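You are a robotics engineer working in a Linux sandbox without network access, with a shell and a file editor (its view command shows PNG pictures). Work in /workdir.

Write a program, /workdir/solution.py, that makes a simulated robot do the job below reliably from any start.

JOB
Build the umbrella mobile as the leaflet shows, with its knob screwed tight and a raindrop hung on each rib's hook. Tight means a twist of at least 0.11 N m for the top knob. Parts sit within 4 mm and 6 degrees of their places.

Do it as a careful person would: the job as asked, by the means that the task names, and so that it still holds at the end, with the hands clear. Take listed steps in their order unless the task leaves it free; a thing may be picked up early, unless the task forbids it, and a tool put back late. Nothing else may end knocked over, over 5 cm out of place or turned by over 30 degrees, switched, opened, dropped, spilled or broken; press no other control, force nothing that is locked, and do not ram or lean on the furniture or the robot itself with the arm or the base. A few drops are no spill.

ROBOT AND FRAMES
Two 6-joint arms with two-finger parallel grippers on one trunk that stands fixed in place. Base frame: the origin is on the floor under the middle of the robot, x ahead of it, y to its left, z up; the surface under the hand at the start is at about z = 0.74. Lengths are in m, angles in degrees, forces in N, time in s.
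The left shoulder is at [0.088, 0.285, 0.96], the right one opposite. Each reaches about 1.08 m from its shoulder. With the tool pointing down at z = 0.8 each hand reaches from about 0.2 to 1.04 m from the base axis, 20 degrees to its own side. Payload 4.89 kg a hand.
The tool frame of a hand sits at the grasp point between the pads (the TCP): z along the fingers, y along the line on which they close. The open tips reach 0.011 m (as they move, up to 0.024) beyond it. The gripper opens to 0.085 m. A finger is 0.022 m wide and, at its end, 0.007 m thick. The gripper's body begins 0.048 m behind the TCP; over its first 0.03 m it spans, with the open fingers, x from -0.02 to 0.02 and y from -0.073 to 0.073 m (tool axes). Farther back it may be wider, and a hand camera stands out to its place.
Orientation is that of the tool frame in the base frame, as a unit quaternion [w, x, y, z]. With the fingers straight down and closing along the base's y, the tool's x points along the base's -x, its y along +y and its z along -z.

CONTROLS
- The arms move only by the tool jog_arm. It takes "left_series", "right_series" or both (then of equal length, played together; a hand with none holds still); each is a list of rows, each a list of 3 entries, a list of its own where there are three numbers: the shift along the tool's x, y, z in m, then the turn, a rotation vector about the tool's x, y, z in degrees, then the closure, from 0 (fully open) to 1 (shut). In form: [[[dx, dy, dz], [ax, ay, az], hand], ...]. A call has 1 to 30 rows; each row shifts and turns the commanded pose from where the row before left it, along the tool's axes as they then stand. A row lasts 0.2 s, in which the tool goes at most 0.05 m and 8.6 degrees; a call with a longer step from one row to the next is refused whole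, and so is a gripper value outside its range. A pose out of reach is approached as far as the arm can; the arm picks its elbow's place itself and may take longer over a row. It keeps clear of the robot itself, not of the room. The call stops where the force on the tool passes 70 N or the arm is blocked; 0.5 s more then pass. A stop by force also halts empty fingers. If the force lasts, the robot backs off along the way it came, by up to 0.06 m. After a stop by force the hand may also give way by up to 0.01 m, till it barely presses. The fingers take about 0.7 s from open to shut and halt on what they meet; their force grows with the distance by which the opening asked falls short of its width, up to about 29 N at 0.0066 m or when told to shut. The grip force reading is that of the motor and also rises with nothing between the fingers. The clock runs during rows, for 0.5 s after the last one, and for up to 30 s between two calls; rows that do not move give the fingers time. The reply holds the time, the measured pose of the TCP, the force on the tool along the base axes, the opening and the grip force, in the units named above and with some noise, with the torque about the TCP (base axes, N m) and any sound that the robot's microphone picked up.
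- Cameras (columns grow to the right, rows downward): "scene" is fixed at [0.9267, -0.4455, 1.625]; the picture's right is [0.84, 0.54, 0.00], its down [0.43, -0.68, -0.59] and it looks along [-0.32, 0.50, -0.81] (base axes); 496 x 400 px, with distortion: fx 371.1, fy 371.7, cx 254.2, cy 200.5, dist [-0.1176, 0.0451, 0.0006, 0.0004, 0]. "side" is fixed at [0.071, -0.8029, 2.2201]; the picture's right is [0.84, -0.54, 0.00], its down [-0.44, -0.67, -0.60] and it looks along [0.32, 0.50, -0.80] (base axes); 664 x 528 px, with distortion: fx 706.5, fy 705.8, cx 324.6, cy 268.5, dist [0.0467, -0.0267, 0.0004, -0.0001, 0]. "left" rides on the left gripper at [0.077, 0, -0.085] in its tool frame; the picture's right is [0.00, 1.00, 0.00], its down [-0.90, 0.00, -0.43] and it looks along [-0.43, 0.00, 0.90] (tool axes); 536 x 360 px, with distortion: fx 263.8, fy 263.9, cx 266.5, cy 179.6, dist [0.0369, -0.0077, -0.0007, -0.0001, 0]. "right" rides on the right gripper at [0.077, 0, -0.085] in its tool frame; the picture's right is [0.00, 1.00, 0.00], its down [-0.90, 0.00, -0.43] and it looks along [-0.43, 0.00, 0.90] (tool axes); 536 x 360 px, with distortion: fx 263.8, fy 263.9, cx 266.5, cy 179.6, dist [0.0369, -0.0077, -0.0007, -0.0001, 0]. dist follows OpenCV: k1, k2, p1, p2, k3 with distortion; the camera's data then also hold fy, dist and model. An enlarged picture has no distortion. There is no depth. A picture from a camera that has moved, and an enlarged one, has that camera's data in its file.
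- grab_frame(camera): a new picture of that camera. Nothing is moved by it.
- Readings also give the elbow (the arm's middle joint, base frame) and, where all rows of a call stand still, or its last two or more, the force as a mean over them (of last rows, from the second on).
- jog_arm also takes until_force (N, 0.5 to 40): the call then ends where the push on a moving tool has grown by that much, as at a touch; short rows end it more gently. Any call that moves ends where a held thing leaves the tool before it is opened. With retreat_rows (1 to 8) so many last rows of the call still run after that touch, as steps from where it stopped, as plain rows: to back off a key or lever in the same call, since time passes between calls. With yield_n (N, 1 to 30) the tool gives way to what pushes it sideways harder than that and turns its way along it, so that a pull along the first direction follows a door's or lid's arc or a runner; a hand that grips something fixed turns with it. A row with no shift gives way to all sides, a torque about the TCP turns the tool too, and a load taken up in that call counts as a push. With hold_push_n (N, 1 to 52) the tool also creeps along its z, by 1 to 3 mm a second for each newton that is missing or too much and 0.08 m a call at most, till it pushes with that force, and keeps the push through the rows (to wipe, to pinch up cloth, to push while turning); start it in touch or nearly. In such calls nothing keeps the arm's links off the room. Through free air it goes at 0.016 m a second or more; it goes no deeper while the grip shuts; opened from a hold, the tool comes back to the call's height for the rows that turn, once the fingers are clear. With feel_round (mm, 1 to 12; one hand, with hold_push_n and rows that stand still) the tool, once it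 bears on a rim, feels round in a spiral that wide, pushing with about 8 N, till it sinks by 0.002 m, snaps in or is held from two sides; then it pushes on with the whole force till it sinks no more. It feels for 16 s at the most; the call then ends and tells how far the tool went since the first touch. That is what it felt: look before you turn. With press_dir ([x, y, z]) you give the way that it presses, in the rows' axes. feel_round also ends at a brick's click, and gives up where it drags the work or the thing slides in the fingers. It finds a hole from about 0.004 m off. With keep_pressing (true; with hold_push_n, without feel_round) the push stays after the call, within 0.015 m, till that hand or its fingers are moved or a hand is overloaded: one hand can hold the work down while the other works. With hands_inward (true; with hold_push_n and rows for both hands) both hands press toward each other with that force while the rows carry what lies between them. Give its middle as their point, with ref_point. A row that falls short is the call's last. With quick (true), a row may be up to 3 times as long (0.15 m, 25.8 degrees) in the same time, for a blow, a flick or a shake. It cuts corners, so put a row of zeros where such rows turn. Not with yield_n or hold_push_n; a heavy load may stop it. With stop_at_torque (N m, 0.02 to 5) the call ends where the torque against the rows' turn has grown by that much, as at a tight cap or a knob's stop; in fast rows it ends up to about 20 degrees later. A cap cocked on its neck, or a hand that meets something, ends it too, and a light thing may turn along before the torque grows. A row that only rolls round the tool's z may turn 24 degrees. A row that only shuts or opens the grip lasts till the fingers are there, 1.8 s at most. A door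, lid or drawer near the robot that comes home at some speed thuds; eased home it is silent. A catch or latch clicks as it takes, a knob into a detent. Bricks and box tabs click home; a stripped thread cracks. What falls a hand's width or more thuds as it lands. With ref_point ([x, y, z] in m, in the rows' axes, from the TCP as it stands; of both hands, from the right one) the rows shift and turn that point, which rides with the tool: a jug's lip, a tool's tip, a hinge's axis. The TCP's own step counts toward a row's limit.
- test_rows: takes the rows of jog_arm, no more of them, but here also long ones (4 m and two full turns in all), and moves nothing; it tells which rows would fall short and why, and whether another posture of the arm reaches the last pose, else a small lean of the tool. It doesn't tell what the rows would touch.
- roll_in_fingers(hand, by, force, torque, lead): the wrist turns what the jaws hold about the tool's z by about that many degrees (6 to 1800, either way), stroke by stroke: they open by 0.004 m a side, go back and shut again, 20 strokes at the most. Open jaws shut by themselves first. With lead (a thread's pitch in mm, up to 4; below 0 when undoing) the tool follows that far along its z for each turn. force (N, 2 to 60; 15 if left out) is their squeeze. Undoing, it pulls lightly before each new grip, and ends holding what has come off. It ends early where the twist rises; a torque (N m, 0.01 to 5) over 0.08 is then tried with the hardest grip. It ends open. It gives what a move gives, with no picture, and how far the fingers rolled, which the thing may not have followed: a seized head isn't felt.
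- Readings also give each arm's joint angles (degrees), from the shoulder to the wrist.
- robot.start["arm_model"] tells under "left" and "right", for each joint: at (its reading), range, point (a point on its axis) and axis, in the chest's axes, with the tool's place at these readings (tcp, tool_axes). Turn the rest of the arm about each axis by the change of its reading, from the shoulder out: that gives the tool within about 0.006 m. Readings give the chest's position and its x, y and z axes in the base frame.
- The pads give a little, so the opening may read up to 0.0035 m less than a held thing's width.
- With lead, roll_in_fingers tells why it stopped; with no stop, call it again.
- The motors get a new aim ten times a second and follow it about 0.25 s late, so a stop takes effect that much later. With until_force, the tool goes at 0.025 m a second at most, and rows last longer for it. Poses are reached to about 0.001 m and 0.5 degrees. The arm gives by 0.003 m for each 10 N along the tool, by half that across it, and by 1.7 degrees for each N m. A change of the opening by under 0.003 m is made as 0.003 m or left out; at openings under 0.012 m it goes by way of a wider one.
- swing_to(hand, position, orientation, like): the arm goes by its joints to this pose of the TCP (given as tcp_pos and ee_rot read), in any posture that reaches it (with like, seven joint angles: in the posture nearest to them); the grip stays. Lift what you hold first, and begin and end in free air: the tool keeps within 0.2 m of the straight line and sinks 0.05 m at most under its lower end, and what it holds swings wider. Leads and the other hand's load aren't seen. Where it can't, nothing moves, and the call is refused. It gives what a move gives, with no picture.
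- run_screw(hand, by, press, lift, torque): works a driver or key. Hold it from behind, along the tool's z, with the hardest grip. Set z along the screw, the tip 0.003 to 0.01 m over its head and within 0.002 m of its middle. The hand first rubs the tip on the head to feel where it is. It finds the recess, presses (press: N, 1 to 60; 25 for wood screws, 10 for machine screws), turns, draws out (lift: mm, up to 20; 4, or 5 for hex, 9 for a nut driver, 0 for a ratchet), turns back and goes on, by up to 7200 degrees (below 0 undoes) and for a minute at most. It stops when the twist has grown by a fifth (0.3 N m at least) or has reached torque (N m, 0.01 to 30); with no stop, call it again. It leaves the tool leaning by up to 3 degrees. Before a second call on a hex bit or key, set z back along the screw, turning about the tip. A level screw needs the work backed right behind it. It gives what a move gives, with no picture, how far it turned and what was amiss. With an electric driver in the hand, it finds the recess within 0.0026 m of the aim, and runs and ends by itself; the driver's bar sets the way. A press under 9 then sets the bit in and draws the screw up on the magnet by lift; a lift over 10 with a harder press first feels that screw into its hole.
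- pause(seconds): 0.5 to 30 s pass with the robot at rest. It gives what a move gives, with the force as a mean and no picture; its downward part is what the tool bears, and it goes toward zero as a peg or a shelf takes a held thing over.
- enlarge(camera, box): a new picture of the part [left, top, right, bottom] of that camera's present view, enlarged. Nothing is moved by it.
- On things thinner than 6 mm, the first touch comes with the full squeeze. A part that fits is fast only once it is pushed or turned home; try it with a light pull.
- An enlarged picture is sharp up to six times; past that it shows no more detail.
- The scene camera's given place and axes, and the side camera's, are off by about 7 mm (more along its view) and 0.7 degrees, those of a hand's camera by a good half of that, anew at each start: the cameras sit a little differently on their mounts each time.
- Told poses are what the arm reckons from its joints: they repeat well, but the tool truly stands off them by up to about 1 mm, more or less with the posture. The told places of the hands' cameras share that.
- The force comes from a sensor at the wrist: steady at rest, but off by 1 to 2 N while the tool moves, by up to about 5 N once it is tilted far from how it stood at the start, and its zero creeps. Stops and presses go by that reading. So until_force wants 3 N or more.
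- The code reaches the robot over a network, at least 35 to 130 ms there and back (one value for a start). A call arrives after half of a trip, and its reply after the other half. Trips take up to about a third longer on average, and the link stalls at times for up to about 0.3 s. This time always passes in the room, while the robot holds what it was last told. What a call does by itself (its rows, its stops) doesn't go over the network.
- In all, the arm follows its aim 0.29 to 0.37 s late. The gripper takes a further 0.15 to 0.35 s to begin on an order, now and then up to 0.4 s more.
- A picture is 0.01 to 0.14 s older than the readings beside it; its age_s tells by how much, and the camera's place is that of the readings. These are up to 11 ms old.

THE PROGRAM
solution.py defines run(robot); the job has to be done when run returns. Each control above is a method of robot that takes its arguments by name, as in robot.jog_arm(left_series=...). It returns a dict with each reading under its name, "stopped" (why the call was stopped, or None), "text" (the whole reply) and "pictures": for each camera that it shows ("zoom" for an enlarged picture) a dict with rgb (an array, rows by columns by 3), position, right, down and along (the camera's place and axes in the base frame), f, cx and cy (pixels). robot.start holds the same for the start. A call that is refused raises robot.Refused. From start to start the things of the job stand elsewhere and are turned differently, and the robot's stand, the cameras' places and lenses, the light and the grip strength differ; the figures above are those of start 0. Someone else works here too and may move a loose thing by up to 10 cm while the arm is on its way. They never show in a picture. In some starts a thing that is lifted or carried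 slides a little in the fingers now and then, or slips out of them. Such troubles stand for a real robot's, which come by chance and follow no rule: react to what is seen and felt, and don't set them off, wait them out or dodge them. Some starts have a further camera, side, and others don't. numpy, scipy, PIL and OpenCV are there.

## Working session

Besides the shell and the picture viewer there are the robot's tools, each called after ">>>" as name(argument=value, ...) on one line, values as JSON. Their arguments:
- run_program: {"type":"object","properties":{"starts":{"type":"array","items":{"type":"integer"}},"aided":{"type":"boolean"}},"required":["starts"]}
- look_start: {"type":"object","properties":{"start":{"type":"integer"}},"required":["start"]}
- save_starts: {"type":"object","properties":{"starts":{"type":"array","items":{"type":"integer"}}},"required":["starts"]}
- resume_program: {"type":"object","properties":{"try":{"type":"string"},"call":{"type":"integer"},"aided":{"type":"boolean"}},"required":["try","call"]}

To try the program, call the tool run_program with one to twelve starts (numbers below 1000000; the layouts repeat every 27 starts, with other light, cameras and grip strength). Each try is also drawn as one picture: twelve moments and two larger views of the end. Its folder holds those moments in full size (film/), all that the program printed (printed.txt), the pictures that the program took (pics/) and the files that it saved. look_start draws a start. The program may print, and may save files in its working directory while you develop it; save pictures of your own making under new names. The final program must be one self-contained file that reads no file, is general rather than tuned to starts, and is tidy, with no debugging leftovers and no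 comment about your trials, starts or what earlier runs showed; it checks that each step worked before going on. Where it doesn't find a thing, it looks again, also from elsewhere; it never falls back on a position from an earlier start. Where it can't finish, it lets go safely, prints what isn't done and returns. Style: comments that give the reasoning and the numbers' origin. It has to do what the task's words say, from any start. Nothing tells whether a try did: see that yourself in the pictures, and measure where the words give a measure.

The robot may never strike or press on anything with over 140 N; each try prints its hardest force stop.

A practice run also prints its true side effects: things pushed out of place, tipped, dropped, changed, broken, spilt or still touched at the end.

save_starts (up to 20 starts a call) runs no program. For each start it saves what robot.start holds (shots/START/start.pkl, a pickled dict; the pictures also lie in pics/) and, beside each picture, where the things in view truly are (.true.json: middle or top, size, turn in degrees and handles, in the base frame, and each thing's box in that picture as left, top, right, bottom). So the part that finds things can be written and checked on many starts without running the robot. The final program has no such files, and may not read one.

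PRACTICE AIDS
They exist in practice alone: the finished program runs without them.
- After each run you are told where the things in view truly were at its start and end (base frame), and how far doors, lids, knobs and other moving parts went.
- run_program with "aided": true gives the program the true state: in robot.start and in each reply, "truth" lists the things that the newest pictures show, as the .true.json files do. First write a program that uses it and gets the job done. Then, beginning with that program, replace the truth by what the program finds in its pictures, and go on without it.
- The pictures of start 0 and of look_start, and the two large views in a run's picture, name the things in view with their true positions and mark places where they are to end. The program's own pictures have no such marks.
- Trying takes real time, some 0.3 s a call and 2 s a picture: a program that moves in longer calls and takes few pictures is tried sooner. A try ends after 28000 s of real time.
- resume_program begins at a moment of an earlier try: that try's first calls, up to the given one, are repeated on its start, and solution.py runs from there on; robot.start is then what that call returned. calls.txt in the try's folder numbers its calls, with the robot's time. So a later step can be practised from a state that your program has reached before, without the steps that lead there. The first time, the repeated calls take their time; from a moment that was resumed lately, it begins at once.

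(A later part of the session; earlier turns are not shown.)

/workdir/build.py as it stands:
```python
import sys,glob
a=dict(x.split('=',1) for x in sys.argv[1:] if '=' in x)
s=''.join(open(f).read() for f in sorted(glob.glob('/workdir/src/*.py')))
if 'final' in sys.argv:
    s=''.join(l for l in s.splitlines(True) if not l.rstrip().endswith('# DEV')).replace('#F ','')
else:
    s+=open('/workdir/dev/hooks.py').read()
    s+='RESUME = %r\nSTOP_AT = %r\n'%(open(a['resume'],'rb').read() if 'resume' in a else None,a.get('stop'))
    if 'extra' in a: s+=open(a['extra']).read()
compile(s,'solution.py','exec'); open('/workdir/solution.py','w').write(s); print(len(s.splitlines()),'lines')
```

>>> run_program(starts=[135,137,138,140,142,145,146,147])

```text
start 135: the program ran to its end; ended at 0 s after 0 calls; force stops 0; side effects: none; picture: runs/024_start135/film.png
truly, at the start (base frame, m): puddle base middle [0.659, 0.022, 0.758], turned -18.0 degrees; plywood duck middle [0.6, -0.352, 0.772], turned -54.0 degrees; plywood duck middle [0.637, -0.326, 0.772], turned -54.0 degrees; plywood splash middle [0.674, -0.299, 0.772], turned -54.0 degrees; plywood splash middle [0.712, -0.272, 0.772], turned -54.0 degrees; mobile mast middle [0.653, -0.149, 0.849], turned -54.0 degrees; slotted hub middle [0.541, -0.246, 0.772], turned -54.0 degrees; umbrella rib middle [0.634, 0.234, 0.782], turned -92.0 degrees; hanging raindrop middle [0.639, 0.349, 0.781], turned -92.0 degrees; umbrella rib middle [0.67, 0.233, 0.782], turned -92.0 degrees; hanging raindrop middle [0.675, 0.348, 0.781], turned -92.0 degrees; umbrella rib middle [0.706, 0.231, 0.782], turned -92.0 degrees; hanging raindrop middle [0.711, 0.346, 0.781], turned -92.0 degrees; umbrella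 rib middle [0.742, 0.23, 0.782], turned -92.0 degrees; hanging raindrop middle [0.747, 0.345, 0.781], turned -92.0 degrees; umbrella rib middle [0.778, 0.228, 0.782], turned -92.0 degrees
truly, at the end (base frame, m): puddle base middle [0.659, 0.022, 0.758], turned -18.0 degrees; plywood duck middle [0.6, -0.352, 0.772], turned -54.0 degrees; plywood duck middle [0.637, -0.326, 0.772], turned -54.0 degrees; plywood splash middle [0.674, -0.299, 0.772], turned -54.0 degrees; plywood splash middle [0.712, -0.272, 0.772], turned -54.0 degrees; mobile mast middle [0.653, -0.149, 0.849], turned -54.0 degrees; slotted hub middle [0.541, -0.246, 0.772], turned -54.0 degrees; umbrella rib middle [0.634, 0.234, 0.782], turned -92.0 degrees; hanging raindrop middle [0.639, 0.349, 0.781], turned -92.0 degrees; umbrella rib middle [0.67, 0.233, 0.782], turned -92.0 degrees; hanging raindrop middle [0.675, 0.348, 0.781], turned -92.0 degrees; umbrella rib middle [0.706, 0.231, 0.782], turned -92.0 degrees; hanging raindrop middle [0.711, 0.346, 0.781], turned -92.0 degrees; umbrella rib middle [0.742, 0.23, 0.782], turned -92.0 degrees; hanging raindrop middle [0.747, 0.345, 0.781], turned -92.0 degrees; umbrella rib middle [0.778, 0.228, 0.782], turned -92.0 degrees
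Traceback (most recent call last):
  File "solution.py", line 2022, in run
    try: _run(_Robot(robot))
         ~~~~^^^^^^^^^^^^^^^
  File "solution.py", line 1961, in run
    step()
    ~~~~^^
  File "solution.py", line 1932, in build
    self.persist(self.survey)  # DEV
    ~~~~~~~~~~~~^^^^^^^^^^^^^
  File "solution.py", line 2059, in persist
    return _persist(self, step, *parts, **k)
  File "solution.py", line 1920, in persist
    arm.withdraw(self.high)
    ~~~~~~~~~~~~^^^^^^^^^^^
  File "solution.py", line 970, in withdraw
    self.back_out()
    ~~~~~~~~~~~~~^^
  File "solution.py", line 962, in back_out
    self.move(*[shift(*step) @ self.aim for step in np.cumsum(steps, axis=0)], stride=10)
    ~~~~~~~~~^^^^^^^^^^^^^^^^^^^^^^^^^^^^^^^^^^^^^^^^^^^^^^^^^^^^^^^^^^^^^^^^^^^^^^^^^^^^
  File "solution.py", line 945, in move
    stopped = self.jog(poses[1:] + poses[-1:])
  File "solution.py", line 2035, in jog
    if _C['rng'] is None: _C['rng'] = np.random.default_rng(int(abs(_S['job'].where['base'][0, 3] * 1e3 + _S['job'].where['rack'][0, 3] * 1e5)) + CH_SEED)
                                                                    ~~~~~~~~~~~~~~~^^^^^^^^
KeyError: 'base'

start 137: the program ran to its end; ended at 0 s after 0 calls; force stops 0; side effects: none; picture: runs/024_start137/film.png
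truly, at the start (base frame, m): puddle base middle [0.715, -0.019, 0.758], turned -10.0 degrees; plywood duck middle [0.654, -0.343, 0.772], turned -94.0 degrees; plywood duck middle [0.699, -0.346, 0.772], turned -94.0 degrees; plywood splash middle [0.745, -0.349, 0.772], turned -94.0 degrees; plywood splash middle [0.791, -0.352, 0.772], turned -94.0 degrees; mobile mast middle [0.825, -0.221, 0.849], turned -94.0 degrees; slotted hub middle [0.677, -0.224, 0.772], turned -94.0 degrees; umbrella rib middle [0.573, 0.19, 0.782], turned -63.0 degrees; hanging raindrop middle [0.521, 0.293, 0.781], turned -63.0 degrees; umbrella rib middle [0.605, 0.206, 0.782], turned -63.0 degrees; hanging raindrop middle [0.553, 0.309, 0.781], turned -63.0 degrees; umbrella rib middle [0.637, 0.223, 0.782], turned -63.0 degrees; hanging raindrop middle [0.585, 0.325, 0.781], turned -63.0 degrees; umbrella rib middle [0.669, 0.239, 0.782], turned -63.0 degrees; hanging raindrop middle [0.617, 0.341, 0.781], turned -63.0 degrees; umbrella rib middle [0.701, 0.255, 0.782], turned -63.0 degrees
truly, at the end (base frame, m): puddle base middle [0.715, -0.019, 0.758], turned -10.0 degrees; plywood duck middle [0.654, -0.343, 0.772], turned -94.0 degrees; plywood duck middle [0.699, -0.346, 0.772], turned -94.0 degrees; plywood splash middle [0.745, -0.349, 0.772], turned -94.0 degrees; plywood splash middle [0.791, -0.352, 0.772], turned -94.0 degrees; mobile mast middle [0.825, -0.221, 0.849], turned -94.0 degrees; slotted hub middle [0.677, -0.224, 0.772], turned -94.0 degrees; umbrella rib middle [0.573, 0.19, 0.782], turned -63.0 degrees; hanging raindrop middle [0.521, 0.293, 0.781], turned -63.0 degrees; umbrella rib middle [0.605, 0.206, 0.782], turned -63.0 degrees; hanging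 raindrop middle [0.553, 0.309, 0.781], turned -63.0 degrees; umbrella rib middle [0.637, 0.223, 0.782], turned -63.0 degrees; hanging raindrop middle [0.585, 0.325, 0.781], turned -63.0 degrees; umbrella rib middle [0.669, 0.239, 0.782], turned -63.0 degrees; hanging raindrop middle [0.617, 0.341, 0.781], turned -63.0 degrees; umbrella rib middle [0.701, 0.255, 0.782], turned -63.0 degrees
Traceback (most recent call last):
  File "solution.py", line 2022, in run
    try: _run(_Robot(robot))
         ~~~~^^^^^^^^^^^^^^^
  File "solution.py", line 1961, in run
    step()
    ~~~~^^
  File "solution.py", line 1932, in build
    self.persist(self.survey)  # DEV
    ~~~~~~~~~~~~^^^^^^^^^^^^^
  File "solution.py", line 2059, in persist
    return _persist(self, step, *parts, **k)
  File "solution.py", line 1920, in persist
    arm.withdraw(self.high)
    ~~~~~~~~~~~~^^^^^^^^^^^
  File "solution.py", line 970, in withdraw
    self.back_out()
    ~~~~~~~~~~~~~^^
  File "solution.py", line 962, in back_out
    self.move(*[shift(*step) @ self.aim for step in np.cumsum(steps, axis=0)], stride=10)
    ~~~~~~~~~^^^^^^^^^^^^^^^^^^^^^^^^^^^^^^^^^^^^^^^^^^^^^^^^^^^^^^^^^^^^^^^^^^^^^^^^^^^^
  File "solution.py", line 945, in move
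    stopped = self.jog(poses[1:] + poses[-1:])
  File "solution.py", line 2035, in jog
    if _C['rng'] is None: _C['rng'] = np.random.default_rng(int(abs(_S['job'].where['base'][0, 3] * 1e3 + _S['job'].where['rack'][0, 3] * 1e5)) + CH_SEED)
                                                                    ~~~~~~~~~~~~~~~^^^^^^^^
KeyError: 'base'

start 138: the program ran to its end; ended at 0 s after 0 calls; force stops 0; side effects: none; picture: runs/024_start138/film.png
truly, at the start (base frame, m): puddle base middle [0.454, 0.01, 0.758], turned -28.0 degrees; plywood duck middle [0.485, -0.328, 0.772], turned -100.0 degrees; plywood duck middle [0.53, -0.336, 0.772], turned -100.0 degrees; plywood splash middle [0.575, -0.343, 0.772], turned -100.0 degrees; plywood splash middle [0.621, -0.351, 0.772], turned -100.0 degrees; mobile mast middle [0.667, -0.223, 0.849], turned -100.0 degrees; slotted hub middle [0.519, -0.212, 0.772], turned -100.0 degrees; umbrella rib middle [0.521, 0.233, 0.782], turned -92.0 degrees; hanging raindrop middle [0.524, 0.348, 0.781], turned -92.0 degrees; umbrella rib middle [0.557, 0.232, 0.782], turned -92.0 degrees; hanging raindrop middle [0.56, 0.347, 0.781], turned -92.0 degrees; umbrella rib middle [0.592, 0.231, 0.782], turned -92.0 degrees; hanging raindrop middle [0.596, 0.346, 0.781], turned -92.0 degrees; umbrella rib middle [0.628, 0.23, 0.782], turned -92.0 degrees; hanging raindrop middle [0.632, 0.345, 0.781], turned -92.0 degrees; umbrella rib middle [0.664, 0.228, 0.782], turned -92.0 degrees
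truly, at the end (base frame, m): puddle base middle [0.454, 0.01, 0.758], turned -28.0 degrees; plywood duck middle [0.485, -0.328, 0.772], turned -100.0 degrees; plywood duck middle [0.53, -0.336, 0.772], turned -100.0 degrees; plywood splash middle [0.575, -0.343, 0.772], turned -100.0 degrees; plywood splash middle [0.621, -0.351, 0.772], turned -100.0 degrees; mobile mast middle [0.667, -0.223, 0.849], turned -100.0 degrees; slotted hub middle [0.519, -0.212, 0.772], turned -100.0 degrees; umbrella rib middle [0.521, 0.233, 0.782], turned -92.0 degrees; hanging raindrop middle [0.524, 0.348, 0.781], turned -92.0 degrees; umbrella rib middle [0.557, 0.232, 0.782], turned -92.0 degrees; hanging raindrop middle [0.56, 0.347, 0.781], turned -92.0 degrees; umbrella rib middle [0.592, 0.231, 0.782], turned -92.0 degrees; hanging raindrop middle [0.596, 0.346, 0.781], turned -92.0 degrees; umbrella rib middle [0.628, 0.23, 0.782], turned -92.0 degrees; hanging raindrop middle [0.632, 0.345, 0.781], turned -92.0 degrees; umbrella rib middle [0.664, 0.228, 0.782], turned -92.0 degrees
Traceback (most recent call last):
  File "solution.py", line 2022, in run
    try: _run(_Robot(robot))
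         ~~~~^^^^^^^^^^^^^^^
  File "solution.py", line 1961, in run
    step()
    ~~~~^^
  File "solution.py", line 1932, in build
    self.persist(self.survey)  # DEV
    ~~~~~~~~~~~~^^^^^^^^^^^^^
  File "solution.py", line 2059, in persist
    return _persist(self, step, *parts, **k)
  File "solution.py", line 1920, in persist
    arm.withdraw(self.high)
    ~~~~~~~~~~~~^^^^^^^^^^^
  File "solution.py", line 970, in withdraw
    self.back_out()
    ~~~~~~~~~~~~~^^
  File "solution.py", line 962, in back_out
    self.move(*[shift(*step) @ self.aim for step in np.cumsum(steps, axis=0)], stride=10)
    ~~~~~~~~~^^^^^^^^^^^^^^^^^^^^^^^^^^^^^^^^^^^^^^^^^^^^^^^^^^^^^^^^^^^^^^^^^^^^^^^^^^^^
  File "solution.py", line 945, in move
    stopped = self.jog(poses[1:] + poses[-1:])
  File "solution.py", line 2035, in jog
    if _C['rng'] is None: _C['rng'] = np.random.default_rng(int(abs(_S['job'].where['base'][0, 3] * 1e3 + _S['job'].where['rack'][0, 3] * 1e5)) + CH_SEED)
                                                                    ~~~~~~~~~~~~~~~^^^^^^^^
KeyError: 'base'

start 140: the program ran to its end; ended at 0 s after 0 calls; force stops 0; side effects: none; picture: runs/024_start140/film.png
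truly, at the start (base frame, m): puddle base middle [0.566, -0.037, 0.758], turned 10.0 degrees; plywood duck middle [0.676, -0.32, 0.772], turned -108.0 degrees; plywood duck middle [0.72, -0.334, 0.772], turned -108.0 degrees; plywood splash middle [0.764, -0.348, 0.772], turned -108.0 degrees; plywood splash middle [0.808, -0.362, 0.772], turned -108.0 degrees; mobile mast middle [0.871, -0.241, 0.849], turned -108.0 degrees; slotted hub middle [0.726, -0.21, 0.772], turned -108.0 degrees; umbrella rib middle [0.553, 0.224, 0.782], turned -85.0 degrees; hanging raindrop middle [0.543, 0.339, 0.781], turned -85.0 degrees; umbrella rib middle [0.589, 0.227, 0.782], turned -85.0 degrees; hanging raindrop middle [0.579, 0.342, 0.781], turned -85.0 degrees; umbrella rib middle [0.625, 0.231, 0.782], turned -85.0 degrees; hanging raindrop middle [0.615, 0.345, 0.781], turned -85.0 degrees; umbrella rib middle [0.661, 0.234, 0.782], turned -85.0 degrees; hanging raindrop middle [0.651, 0.348, 0.781], turned -85.0 degrees; umbrella rib middle [0.697, 0.237, 0.782], turned -85.0 degrees
truly, at the end (base frame, m): puddle base middle [0.566, -0.037, 0.758], turned 10.0 degrees; plywood duck middle [0.676, -0.32, 0.772], turned -108.0 degrees; plywood duck middle [0.72, -0.334, 0.772], turned -108.0 degrees; plywood splash middle [0.764, -0.348, 0.772], turned -108.0 degrees; plywood splash middle [0.808, -0.362, 0.772], turned -108.0 degrees; mobile mast middle [0.871, -0.241, 0.849], turned -108.0 degrees; slotted hub middle [0.726, -0.21, 0.772], turned -108.0 degrees; umbrella rib middle [0.553, 0.224, 0.782], turned -85.0 degrees; hanging raindrop middle [0.543, 0.339, 0.781], turned -85.0 degrees; umbrella rib middle [0.589, 0.227, 0.782], turned -85.0 degrees;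 hanging raindrop middle [0.579, 0.342, 0.781], turned -85.0 degrees; umbrella rib middle [0.625, 0.231, 0.782], turned -85.0 degrees; hanging raindrop middle [0.615, 0.345, 0.781], turned -85.0 degrees; umbrella rib middle [0.661, 0.234, 0.782], turned -85.0 degrees; hanging raindrop middle [0.651, 0.348, 0.781], turned -85.0 degrees; umbrella rib middle [0.697, 0.237, 0.782], turned -85.0 degrees
Traceback (most recent call last):
  File "solution.py", line 2022, in run
    try: _run(_Robot(robot))
         ~~~~^^^^^^^^^^^^^^^
  File "solution.py", line 1961, in run
    step()
    ~~~~^^
  File "solution.py", line 1932, in build
    self.persist(self.survey)  # DEV
    ~~~~~~~~~~~~^^^^^^^^^^^^^
  File "solution.py", line 2059, in persist
    return _persist(self, step, *parts, **k)
  File "solution.py", line 1920, in persist
    arm.withdraw(self.high)
    ~~~~~~~~~~~~^^^^^^^^^^^
  File "solution.py", line 971, in withdraw
    self.rise(height)
    ~~~~~~~~~^^^^^^^^
  File "solution.py", line 966, in rise
    self.move(at_height(self.aim, height))
    ~~~~~~~~~^^^^^^^^^^^^^^^^^^^^^^^^^^^^^
  File "solution.py", line 945, in move
    stopped = self.jog(poses[1:] + poses[-1:])
  File "solution.py", line 2035, in jog
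    if _C['rng'] is None: _C['rng'] = np.random.default_rng(int(abs(_S['job'].where['base'][0, 3] * 1e3 + _S['job'].where['rack'][0, 3] * 1e5)) + CH_SEED)
                                                                    ~~~~~~~~~~~~~~~^^^^^^^^
KeyError: 'base'

start 142: the program ran to its end; ended at 0 s after 0 calls; force stops 0; side effects: none; picture: runs/024_start142/film.png
truly, at the start (base frame, m): puddle base middle [0.735, -0.023, 0.758], turned 178.0 degrees; plywood duck middle [0.634, -0.336, 0.772], turned -76.0 degrees; plywood duck middle [0.678, -0.325, 0.772], turned -76.0 degrees; plywood splash middle [0.723, -0.313, 0.772], turned -76.0 degrees; plywood splash middle [0.768, -0.302, 0.772], turned -76.0 degrees; mobile mast middle [0.759, -0.166, 0.849], turned -76.0 degrees; slotted hub middle [0.618, -0.215, 0.772], turned -76.0 degrees; umbrella rib middle [0.569, 0.276, 0.782], turned -117.0 degrees; hanging raindrop middle [0.621, 0.378, 0.781], turned -117.0 degrees; umbrella rib middle [0.601, 0.259, 0.782], turned -117.0 degrees; hanging raindrop middle [0.653, 0.362, 0.781], turned -117.0 degrees; umbrella rib middle [0.633, 0.243, 0.782], turned -117.0 degrees; hanging raindrop middle [0.685, 0.346, 0.781], turned -117.0 degrees; umbrella rib middle [0.666, 0.227, 0.782], turned -117.0 degrees; hanging raindrop middle [0.717, 0.33, 0.781], turned -117.0 degrees; umbrella rib middle [0.698, 0.211, 0.782], turned -117.0 degrees
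truly, at the end (base frame, m): puddle base middle [0.735, -0.023, 0.758], turned 178.0 degrees; plywood duck middle [0.634, -0.336, 0.772], turned -76.0 degrees; plywood duck middle [0.678, -0.325, 0.772], turned -76.0 degrees; plywood splash middle [0.723, -0.313, 0.772], turned -76.0 degrees; plywood splash middle [0.768, -0.302, 0.772], turned -76.0 degrees; mobile mast middle [0.759, -0.166, 0.849], turned -76.0 degrees; slotted hub middle [0.618, -0.215, 0.772], turned -76.0 degrees; umbrella rib middle [0.569, 0.276, 0.782], turned -117.0 degrees; hanging raindrop middle [0.621, 0.378, 0.781], turned -117.0 degrees; umbrella rib middle [0.601, 0.259, 0.782], turned -117.0 degrees; hanging raindrop middle [0.653, 0.362, 0.781], turned -117.0 degrees; umbrella rib middle [0.633, 0.243, 0.782], turned -117.0 degrees; hanging raindrop middle [0.685, 0.346, 0.781], turned -117.0 degrees; umbrella rib middle [0.666, 0.227, 0.782], turned -117.0 degrees; hanging raindrop middle [0.717, 0.33, 0.781], turned -117.0 degrees; umbrella rib middle [0.698, 0.211, 0.782], turned -117.0 degrees
Traceback (most recent call last):
  File "solution.py", line 2022, in run
    try: _run(_Robot(robot))
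         ~~~~^^^^^^^^^^^^^^^
  File "solution.py", line 1961, in run
    step()
    ~~~~^^
  File "solution.py", line 1932, in build
    self.persist(self.survey)  # DEV
    ~~~~~~~~~~~~^^^^^^^^^^^^^
  File "solution.py", line 2059, in persist
    return _persist(self, step, *parts, **k)
  File "solution.py", line 1920, in persist
    arm.withdraw(self.high)
    ~~~~~~~~~~~~^^^^^^^^^^^
  File "solution.py", line 970, in withdraw
    self.back_out()
    ~~~~~~~~~~~~~^^
  File "solution.py", line 962, in back_out
    self.move(*[shift(*step) @ self.aim for step in np.cumsum(steps, axis=0)], stride=10)
    ~~~~~~~~~^^^^^^^^^^^^^^^^^^^^^^^^^^^^^^^^^^^^^^^^^^^^^^^^^^^^^^^^^^^^^^^^^^^^^^^^^^^^
  File "solution.py", line 945, in move
    stopped = self.jog(poses[1:] + poses[-1:])
  File "solution.py", line 2035, in jog
    if _C['rng'] is None: _C['rng'] = np.random.default_rng(int(abs(_S['job'].where['base'][0, 3] * 1e3 + _S['job'].where['rack'][0, 3] * 1e5)) + CH_SEED)
                                                                    ~~~~~~~~~~~~~~~^^^^^^^^
KeyError: 'base'

start 145: the program ran to its end; ended at 0 s after 0 calls; force stops 0; side effects: none; picture: runs/024_start145/film.png
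truly, at the start (base frame, m): puddle base middle [0.64, 0.046, 0.758], turned -45.0 degrees; plywood duck middle [0.615, -0.269, 0.772], turned -92.0 degrees; plywood duck middle [0.661, -0.271, 0.772], turned -92.0 degrees; plywood splash middle [0.707, -0.272, 0.772], turned -92.0 degrees; plywood splash middle [0.753, -0.274, 0.772], turned -92.0 degrees; mobile mast middle [0.782, -0.141, 0.849], turned -92.0 degrees; slotted hub middle [0.634, -0.149, 0.772], turned -92.0 degrees; umbrella rib middle [0.747, 0.299, 0.782], turned -93.0 degrees; hanging raindrop middle [0.754, 0.413, 0.781], turned -93.0 degrees; umbrella rib middle [0.783, 0.297, 0.782], turned -93.0 degrees; hanging raindrop middle [0.79, 0.411, 0.781], turned -93.0 degrees; umbrella rib middle [0.819, 0.294, 0.782], turned -93.0 degrees; hanging raindrop middle [0.825, 0.409, 0.781], turned -93.0 degrees; umbrella rib middle [0.855, 0.292, 0.782], turned -93.0 degrees; hanging raindrop middle [0.861, 0.407, 0.781], turned -93.0 degrees; umbrella rib middle [0.891, 0.29, 0.782], turned -93.0 degrees
truly, at the end (base frame, m): puddle base middle [0.64, 0.046, 0.758], turned -45.0 degrees; plywood duck middle [0.615, -0.269, 0.772], turned -92.0 degrees; plywood duck middle [0.661, -0.271, 0.772], turned -92.0 degrees; plywood splash middle [0.707, -0.272, 0.772], turned -92.0 degrees; plywood splash middle [0.753, -0.274, 0.772], turned -92.0 degrees; mobile mast middle [0.782, -0.141, 0.849], turned -92.0 degrees; slotted hub middle [0.634, -0.149, 0.772], turned -92.0 degrees; umbrella rib middle [0.747, 0.299, 0.782], turned -93.0 degrees; hanging raindrop middle [0.754, 0.413, 0.781], turned -93.0 degrees; umbrella rib middle [0.783, 0.297, 0.782], turned -93.0 degrees; hanging raindrop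 middle [0.79, 0.411, 0.781], turned -93.0 degrees; umbrella rib middle [0.819, 0.294, 0.782], turned -93.0 degrees; hanging raindrop middle [0.825, 0.409, 0.781], turned -93.0 degrees; umbrella rib middle [0.855, 0.292, 0.782], turned -93.0 degrees; hanging raindrop middle [0.861, 0.407, 0.781], turned -93.0 degrees; umbrella rib middle [0.891, 0.29, 0.782], turned -93.0 degrees
Traceback (most recent call last):
  File "solution.py", line 2022, in run
    try: _run(_Robot(robot))
         ~~~~^^^^^^^^^^^^^^^
  File "solution.py", line 1961, in run
    step()
    ~~~~^^
  File "solution.py", line 1932, in build
    self.persist(self.survey)  # DEV
    ~~~~~~~~~~~~^^^^^^^^^^^^^
  File "solution.py", line 2059, in persist
    return _persist(self, step, *parts, **k)
  File "solution.py", line 1920, in persist
    arm.withdraw(self.high)
    ~~~~~~~~~~~~^^^^^^^^^^^
  File "solution.py", line 970, in withdraw
    self.back_out()
    ~~~~~~~~~~~~~^^
  File "solution.py", line 962, in back_out
    self.move(*[shift(*step) @ self.aim for step in np.cumsum(steps, axis=0)], stride=10)
    ~~~~~~~~~^^^^^^^^^^^^^^^^^^^^^^^^^^^^^^^^^^^^^^^^^^^^^^^^^^^^^^^^^^^^^^^^^^^^^^^^^^^^
  File "solution.py", line 945, in move
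    stopped = self.jog(poses[1:] + poses[-1:])
  File "solution.py", line 2035, in jog
    if _C['rng'] is None: _C['rng'] = np.random.default_rng(int(abs(_S['job'].where['base'][0, 3] * 1e3 + _S['job'].where['rack'][0, 3] * 1e5)) + CH_SEED)
                                                                    ~~~~~~~~~~~~~~~^^^^^^^^
KeyError: 'base'

start 146: the program ran to its end; ended at 0 s after 0 calls; force stops 0; side effects: none; picture: runs/024_start146/film.png
truly, at the start (base frame, m): puddle base middle [0.617, -0.001, 0.758], turned 115.0 degrees; plywood duck middle [0.672, -0.37, 0.772], turned -76.0 degrees; plywood duck middle [0.717, -0.359, 0.772], turned -76.0 degrees; plywood splash middle [0.761, -0.348, 0.772], turned -76.0 degrees; plywood splash middle [0.806, -0.337, 0.772], turned -76.0 degrees; mobile mast middle [0.798, -0.201, 0.849], turned -76.0 degrees; slotted hub middle [0.657, -0.25, 0.772], turned -76.0 degrees; umbrella rib middle [0.574, 0.228, 0.782], turned -91.0 degrees; hanging raindrop middle [0.576, 0.343, 0.781], turned -91.0 degrees; umbrella rib middle [0.61, 0.227, 0.782], turned -91.0 degrees; hanging raindrop middle [0.612, 0.342, 0.781], turned -91.0 degrees; umbrella rib middle [0.646, 0.227, 0.782], turned -91.0 degrees; hanging raindrop middle [0.648, 0.342, 0.781], turned -91.0 degrees; umbrella rib middle [0.682, 0.226, 0.782], turned -91.0 degrees; hanging raindrop middle [0.684, 0.341, 0.781], turned -91.0 degrees; umbrella rib middle [0.718, 0.225, 0.782], turned -91.0 degrees
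truly, at the end (base frame, m): puddle base middle [0.617, -0.001, 0.758], turned 115.0 degrees; plywood duck middle [0.672, -0.37, 0.772], turned -76.0 degrees; plywood duck middle [0.717, -0.359, 0.772], turned -76.0 degrees; plywood splash middle [0.761, -0.348, 0.772], turned -76.0 degrees; plywood splash middle [0.806, -0.337, 0.772], turned -76.0 degrees; mobile mast middle [0.798, -0.201, 0.849], turned -76.0 degrees; slotted hub middle [0.657, -0.25, 0.772], turned -76.0 degrees; umbrella rib middle [0.574, 0.228, 0.782], turned -91.0 degrees; hanging raindrop middle [0.576, 0.343, 0.781], turned -91.0 degrees; umbrella rib middle [0.61, 0.227, 0.782], turned -91.0 degrees; hanging raindrop middle [0.612, 0.342, 0.781], turned -91.0 degrees; umbrella rib middle [0.646, 0.227, 0.782], turned -91.0 degrees; hanging raindrop middle [0.648, 0.342, 0.781], turned -91.0 degrees; umbrella rib middle [0.682, 0.226, 0.782], turned -91.0 degrees; hanging raindrop middle [0.684, 0.341, 0.781], turned -91.0 degrees; umbrella rib middle [0.718, 0.225, 0.782], turned -91.0 degrees
Traceback (most recent call last):
  File "solution.py", line 2022, in run
    try: _run(_Robot(robot))
         ~~~~^^^^^^^^^^^^^^^
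  File "solution.py", line 1961, in run
    step()
    ~~~~^^
  File "solution.py", line 1932, in build
    self.persist(self.survey)  # DEV
    ~~~~~~~~~~~~^^^^^^^^^^^^^
  File "solution.py", line 2059, in persist
    return _persist(self, step, *parts, **k)
  File "solution.py", line 1920, in persist
    arm.withdraw(self.high)
    ~~~~~~~~~~~~^^^^^^^^^^^
  File "solution.py", line 971, in withdraw
    self.rise(height)
    ~~~~~~~~~^^^^^^^^
  File "solution.py", line 966, in rise
    self.move(at_height(self.aim, height))
    ~~~~~~~~~^^^^^^^^^^^^^^^^^^^^^^^^^^^^^
  File "solution.py", line 945, in move
    stopped = self.jog(poses[1:] + poses[-1:])
  File "solution.py", line 2035, in jog
    if _C['rng'] is None: _C['rng'] = np.random.default_rng(int(abs(_S['job'].where['base'][0, 3] * 1e3 + _S['job'].where['rack'][0, 3] * 1e5)) + CH_SEED)
                                                                    ~~~~~~~~~~~~~~~^^^^^^^^
KeyError: 'base'

start 147: the program ran to its end; ended at 0 s after 0 calls; force stops 0; side effects: none; picture: runs/024_start147/film.png
truly, at the start (base frame, m): puddle base middle [0.782, 0.027, 0.758], turned -165.0 degrees; plywood duck middle [0.61, -0.269, 0.772], turned -102.0 degrees; plywood duck middle [0.655, -0.279, 0.772], turned -102.0 degrees; plywood splash middle [0.7, -0.289, 0.772], turned -102.0 degrees; plywood splash middle [0.745, -0.299, 0.772], turned -102.0 degrees; mobile mast middle [0.798, -0.173, 0.849], turned -102.0 degrees; slotted hub middle [0.65, -0.155, 0.772], turned -102.0 degrees; umbrella rib middle [0.734, 0.287, 0.782], turned -102.0 degrees; hanging raindrop middle [0.758, 0.4, 0.781], turned -102.0 degrees; umbrella rib middle [0.769, 0.28, 0.782], turned -102.0 degrees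; hanging raindrop middle [0.793, 0.392, 0.781], turned -102.0 degrees; umbrella rib middle [0.804, 0.272, 0.782], turned -102.0 degrees; hanging raindrop middle [0.828, 0.385, 0.781], turned -102.0 degrees; umbrella rib middle [0.84, 0.265, 0.782], turned -102.0 degrees; hanging raindrop middle [0.864, 0.377, 0.781], turned -102.0 degrees; umbrella rib middle [0.875, 0.257, 0.782], turned -102.0 degrees
truly, at the end (base frame, m): puddle base middle [0.782, 0.027, 0.758], turned -165.0 degrees; plywood duck middle [0.61, -0.269, 0.772], turned -102.0 degrees; plywood duck middle [0.655, -0.279, 0.772], turned -102.0 degrees; plywood splash middle [0.7, -0.289, 0.772], turned -102.0 degrees; plywood splash middle [0.745, -0.299, 0.772], turned -102.0 degrees; mobile mast middle [0.798, -0.173, 0.849], turned -102.0 degrees; slotted hub middle [0.65, -0.155, 0.772], turned -102.0 degrees; umbrella rib middle [0.734, 0.287, 0.782], turned -102.0 degrees; hanging raindrop middle [0.758, 0.4, 0.781], turned -102.0 degrees; umbrella rib middle [0.769, 0.28, 0.782], turned -102.0 degrees; hanging raindrop middle [0.793, 0.392, 0.781], turned -102.0 degrees; umbrella rib middle [0.804, 0.272, 0.782], turned -102.0 degrees; hanging raindrop middle [0.828, 0.385, 0.781], turned -102.0 degrees; umbrella rib middle [0.84, 0.265, 0.782], turned -102.0 degrees; hanging raindrop middle [0.864, 0.377, 0.781], turned -102.0 degrees; umbrella rib middle [0.875, 0.257, 0.782], turned -102.0 degrees
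Traceback (most recent call last):
  File "solution.py", line 2022, in run
    try: _run(_Robot(robot))
         ~~~~^^^^^^^^^^^^^^^
  File "solution.py", line 1961, in run
    step()
    ~~~~^^
  File "solution.py", line 1932, in build
    self.persist(self.survey)  # DEV
    ~~~~~~~~~~~~^^^^^^^^^^^^^
  File "solution.py", line 2059, in persist
    return _persist(self, step, *parts, **k)
  File "solution.py", line 1920, in persist
    arm.withdraw(self.high)
    ~~~~~~~~~~~~^^^^^^^^^^^
  File "solution.py", line 970, in withdraw
    self.back_out()
    ~~~~~~~~~~~~~^^
  File "solution.py", line 962, in back_out
    self.move(*[shift(*step) @ self.aim for step in np.cumsum(steps, axis=0)], stride=10)
    ~~~~~~~~~^^^^^^^^^^^^^^^^^^^^^^^^^^^^^^^^^^^^^^^^^^^^^^^^^^^^^^^^^^^^^^^^^^^^^^^^^^^^
  File "solution.py", line 945, in move
    stopped = self.jog(poses[1:] + poses[-1:])
  File "solution.py", line 2035, in jog
    if _C['rng'] is None: _C['rng'] = np.random.default_rng(int(abs(_S['job'].where['base'][0, 3] * 1e3 + _S['job'].where['rack'][0, 3] * 1e5)) + CH_SEED)
                                                                    ~~~~~~~~~~~~~~~^^^^^^^^
KeyError: 'base'
```

```bash
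cd /workdir; cat dev/chaos.py; cat dev/hooks.py; cat dev/mk.sh; wc -l src/*
```

```text
# ---- dev only: opens the fingers during a carry, to practise recovery ----
_C = dict(rng=None, left={}, done=set())
CH_KINDS = globals().get('CH_KINDS', None)
_jog = Arm.jog
def jog(self, poses, **options):
    part = self.load
    if _C['rng'] is None: _C['rng'] = np.random.default_rng(int(abs(_S['job'].where['base'][0, 3] * 1e3 + _S['job'].where['rack'][0, 3] * 1e5)) + CH_SEED)
    if part is None or options or part in _C['done'] or (CH_KINDS and part.kind.name not in CH_KINDS) or len(poses) < 4:
        return _jog(self, poses, **options)
    r = _C['rng']
    if part not in _C['left']:
        _C['left'][part] = int(r.integers(3, 12)) if r.random() < 0.45 else int(r.integers(12, 34))
        if r.random() > CH_P.get(part.kind.name, 1): _C['done'].add(part); return _jog(self, poses, **options)
    k = _C['left'][part]
    if k > len(poses):
        _C['left'][part] -= len(poses); return _jog(self, poses, **options)
    _C['done'].add(part)
    poses = poses[:min(k + 1, 30)]; wide = 1 - min(self.width + 10, 85) / 85
    steps = [as_nudge(inv(a) @ b) for a, b in zip([self.aim] + poses, poses)]
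    rows = [[(s[:3] * MM).tolist(), s[3:].tolist(), wide if i >= len(steps) - 4 else self.closure] for i, s in enumerate(steps)]
    self.read(self.robot.jog_arm(**{self.name + "_series": rows})); self.aim = self.pose; self.load = None; self.closure = wide
    self.jog([self.aim] * 2); self.set_fingers(0); self.load = part
    log('CHAOS', part, place(self.pose) * 1000)
    raise Trouble(f"the {self.let_go('lost')} has been dropped on purpose")
Arm.jog = jog
_persist = Job.persist
def persist(self, step, *parts, **k):
    import builtins
    global print
    print = lambda *a: None if 'on purpose' in a[0] else builtins.print(*a)
    return _persist(self, step, *parts, **k)
Job.persist = persist


# ---- dev hooks ----
import json, pickle, traceback, time
from PIL import Image
np.set_printoptions(precision=2, suppress=True, linewidth=200)
_S = dict(n=0, calls=0, t=0.0, job=None, part=None)
def P(T): return '[%.4f %.4f %.4f yaw %.2f]' % (*place(T), yaw_of(T))
def log(*a):
    s = ' '.join('%.3g' % x if isinstance(x, (float, np.floating)) else str(x).replace('\n', '') for x in a)
    with open('log.txt', 'a') as f: f.write('c%d p%d t%.0f %s\n' % (_S['calls'], _S['n'], _S['t'], s))
class _Robot:
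    def __init__(s, r):
        s._r = r; s.start = r.start; s.Refused = r.Refused
        if RESUME:
            s.start = dict(pictures={k: dict(f=1, cx=1, cy=1, rgb=np.zeros((2, 2, 3))) for k in ('left', 'right')})
            for k in ('left', 'right'): s.start.update({k + '_ee_rot': [0, 0, 1, 0], k + '_tcp_pos': [0, 0, 0], k + '_force': [0, 0, 0], k + '_grip_width': 0})
    def __getattr__(s, name):
        f = getattr(s._r, name)
        def call(**k):
            r = f(**k); _S['calls'] += 1; _S['t'] = r.get('time', _S['t']); _S['last'] = r
            with open('replies.txt', 'a') as o: o.write('c%d %s %s\n%s\n' % (_S['calls'], name, {a: b for a, b in k.items() if 'series' not in a}, r['text']))
            if r.get('stopped') and 'until_force' not in k: log('STOPPED', name, r['stopped'])
            if 'heard' in r['text']: log('HEARD', r['text'][r['text'].index('heard'):][:60])
            return r
        return call
def _plain(o): return {k: v for k, v in vars(o).items() if k not in ('robot', 'left', 'right', 'arms', 'parts', 'load', 'rng')}
def _state(job):
    return dict(job=_plain(job), left=_plain(job.left), right=_plain(job.right), S={k: _S[k] for k in ('n', 'calls', 't')},
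                counts=[(p.jams, p.misses) for p in job.parts], parts=[(p.state, p.pose, p.play) for p in job.parts], part=job.parts.index(_S['part']) if _S['part'] else None,
                loads=[job.parts.index(a.load) if a.load else None for a in job.arms])
_look = Arm.look
def look(self, *a, **k):
    v = _look(self, *a, **k); pic = _S['last']['pictures']['zoom']; _S['n'] += 1
    name = 'q%03d' % _S['n']
    Image.fromarray(np.asarray(pic['rgb']).astype(np.uint8)).save(name + '.png')
    d = _state(_S['job']); d.update(pic={k: x for k, x in pic.items() if k != 'rgb'}, pose=v.pose, arm=self.name, truth=_S['last'].get('truth'),
                                    by=[f.name for f in traceback.extract_stack() if f.name[0] != '<'][-2])
    pickle.dump(d, open(name + '.pkl', 'wb'))
    return v
Arm.look = look
def checkpoint(job, part):
    _S['part'] = part
    pickle.dump(_state(job), open('state_%d.pkl' % _S['calls'], 'wb')); log('== checkpoint', part, part.state)
    if str(part) == STOP_AT: raise SystemExit
def _load(job, d):
    vars(job).update(d['job']); vars(job.left).update(d['left']); vars(job.right).update(d['right'])
    for p, (state, pose, play) in zip(job.parts, d['parts']): p.state, p.pose, p.play = state, pose, play
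    for p, c in zip(job.parts, d.get('counts', [])): p.jams, p.misses = c
    for a, i in zip(job.arms, d['loads']): a.load = None if i is None else job.parts[i]
def restore(job):
    _S['job'] = job
    if RESUME:
        d = pickle.loads(RESUME); _load(job, d); _S.update(d['S'])
_run = run
def run(robot):
    try: _run(_Robot(robot))
    except SystemExit: pass
    except Exception: log('CRASH', traceback.format_exc()); traceback.print_exc()
    log('END cpu', time.process_time())
#!/bin/bash
# dev/mk.sh SEED 'dict of probabilities' [build args]
cd /workdir; (echo "CH_SEED=$1; CH_P=$2"; cat dev/chaos.py) > /tmp/chaos.py; shift 2; python3 build.py extra=/tmp/chaos.py "$@"
    19 src/00_head.py
    90 src/10_frames.py
   301 src/20_vision.py
   241 src/30_parts.py
   167 src/35_grips.py
   190 src/40_arm.py
   384 src/50_bench.py
   573 src/60_job.py
  1965 total
```

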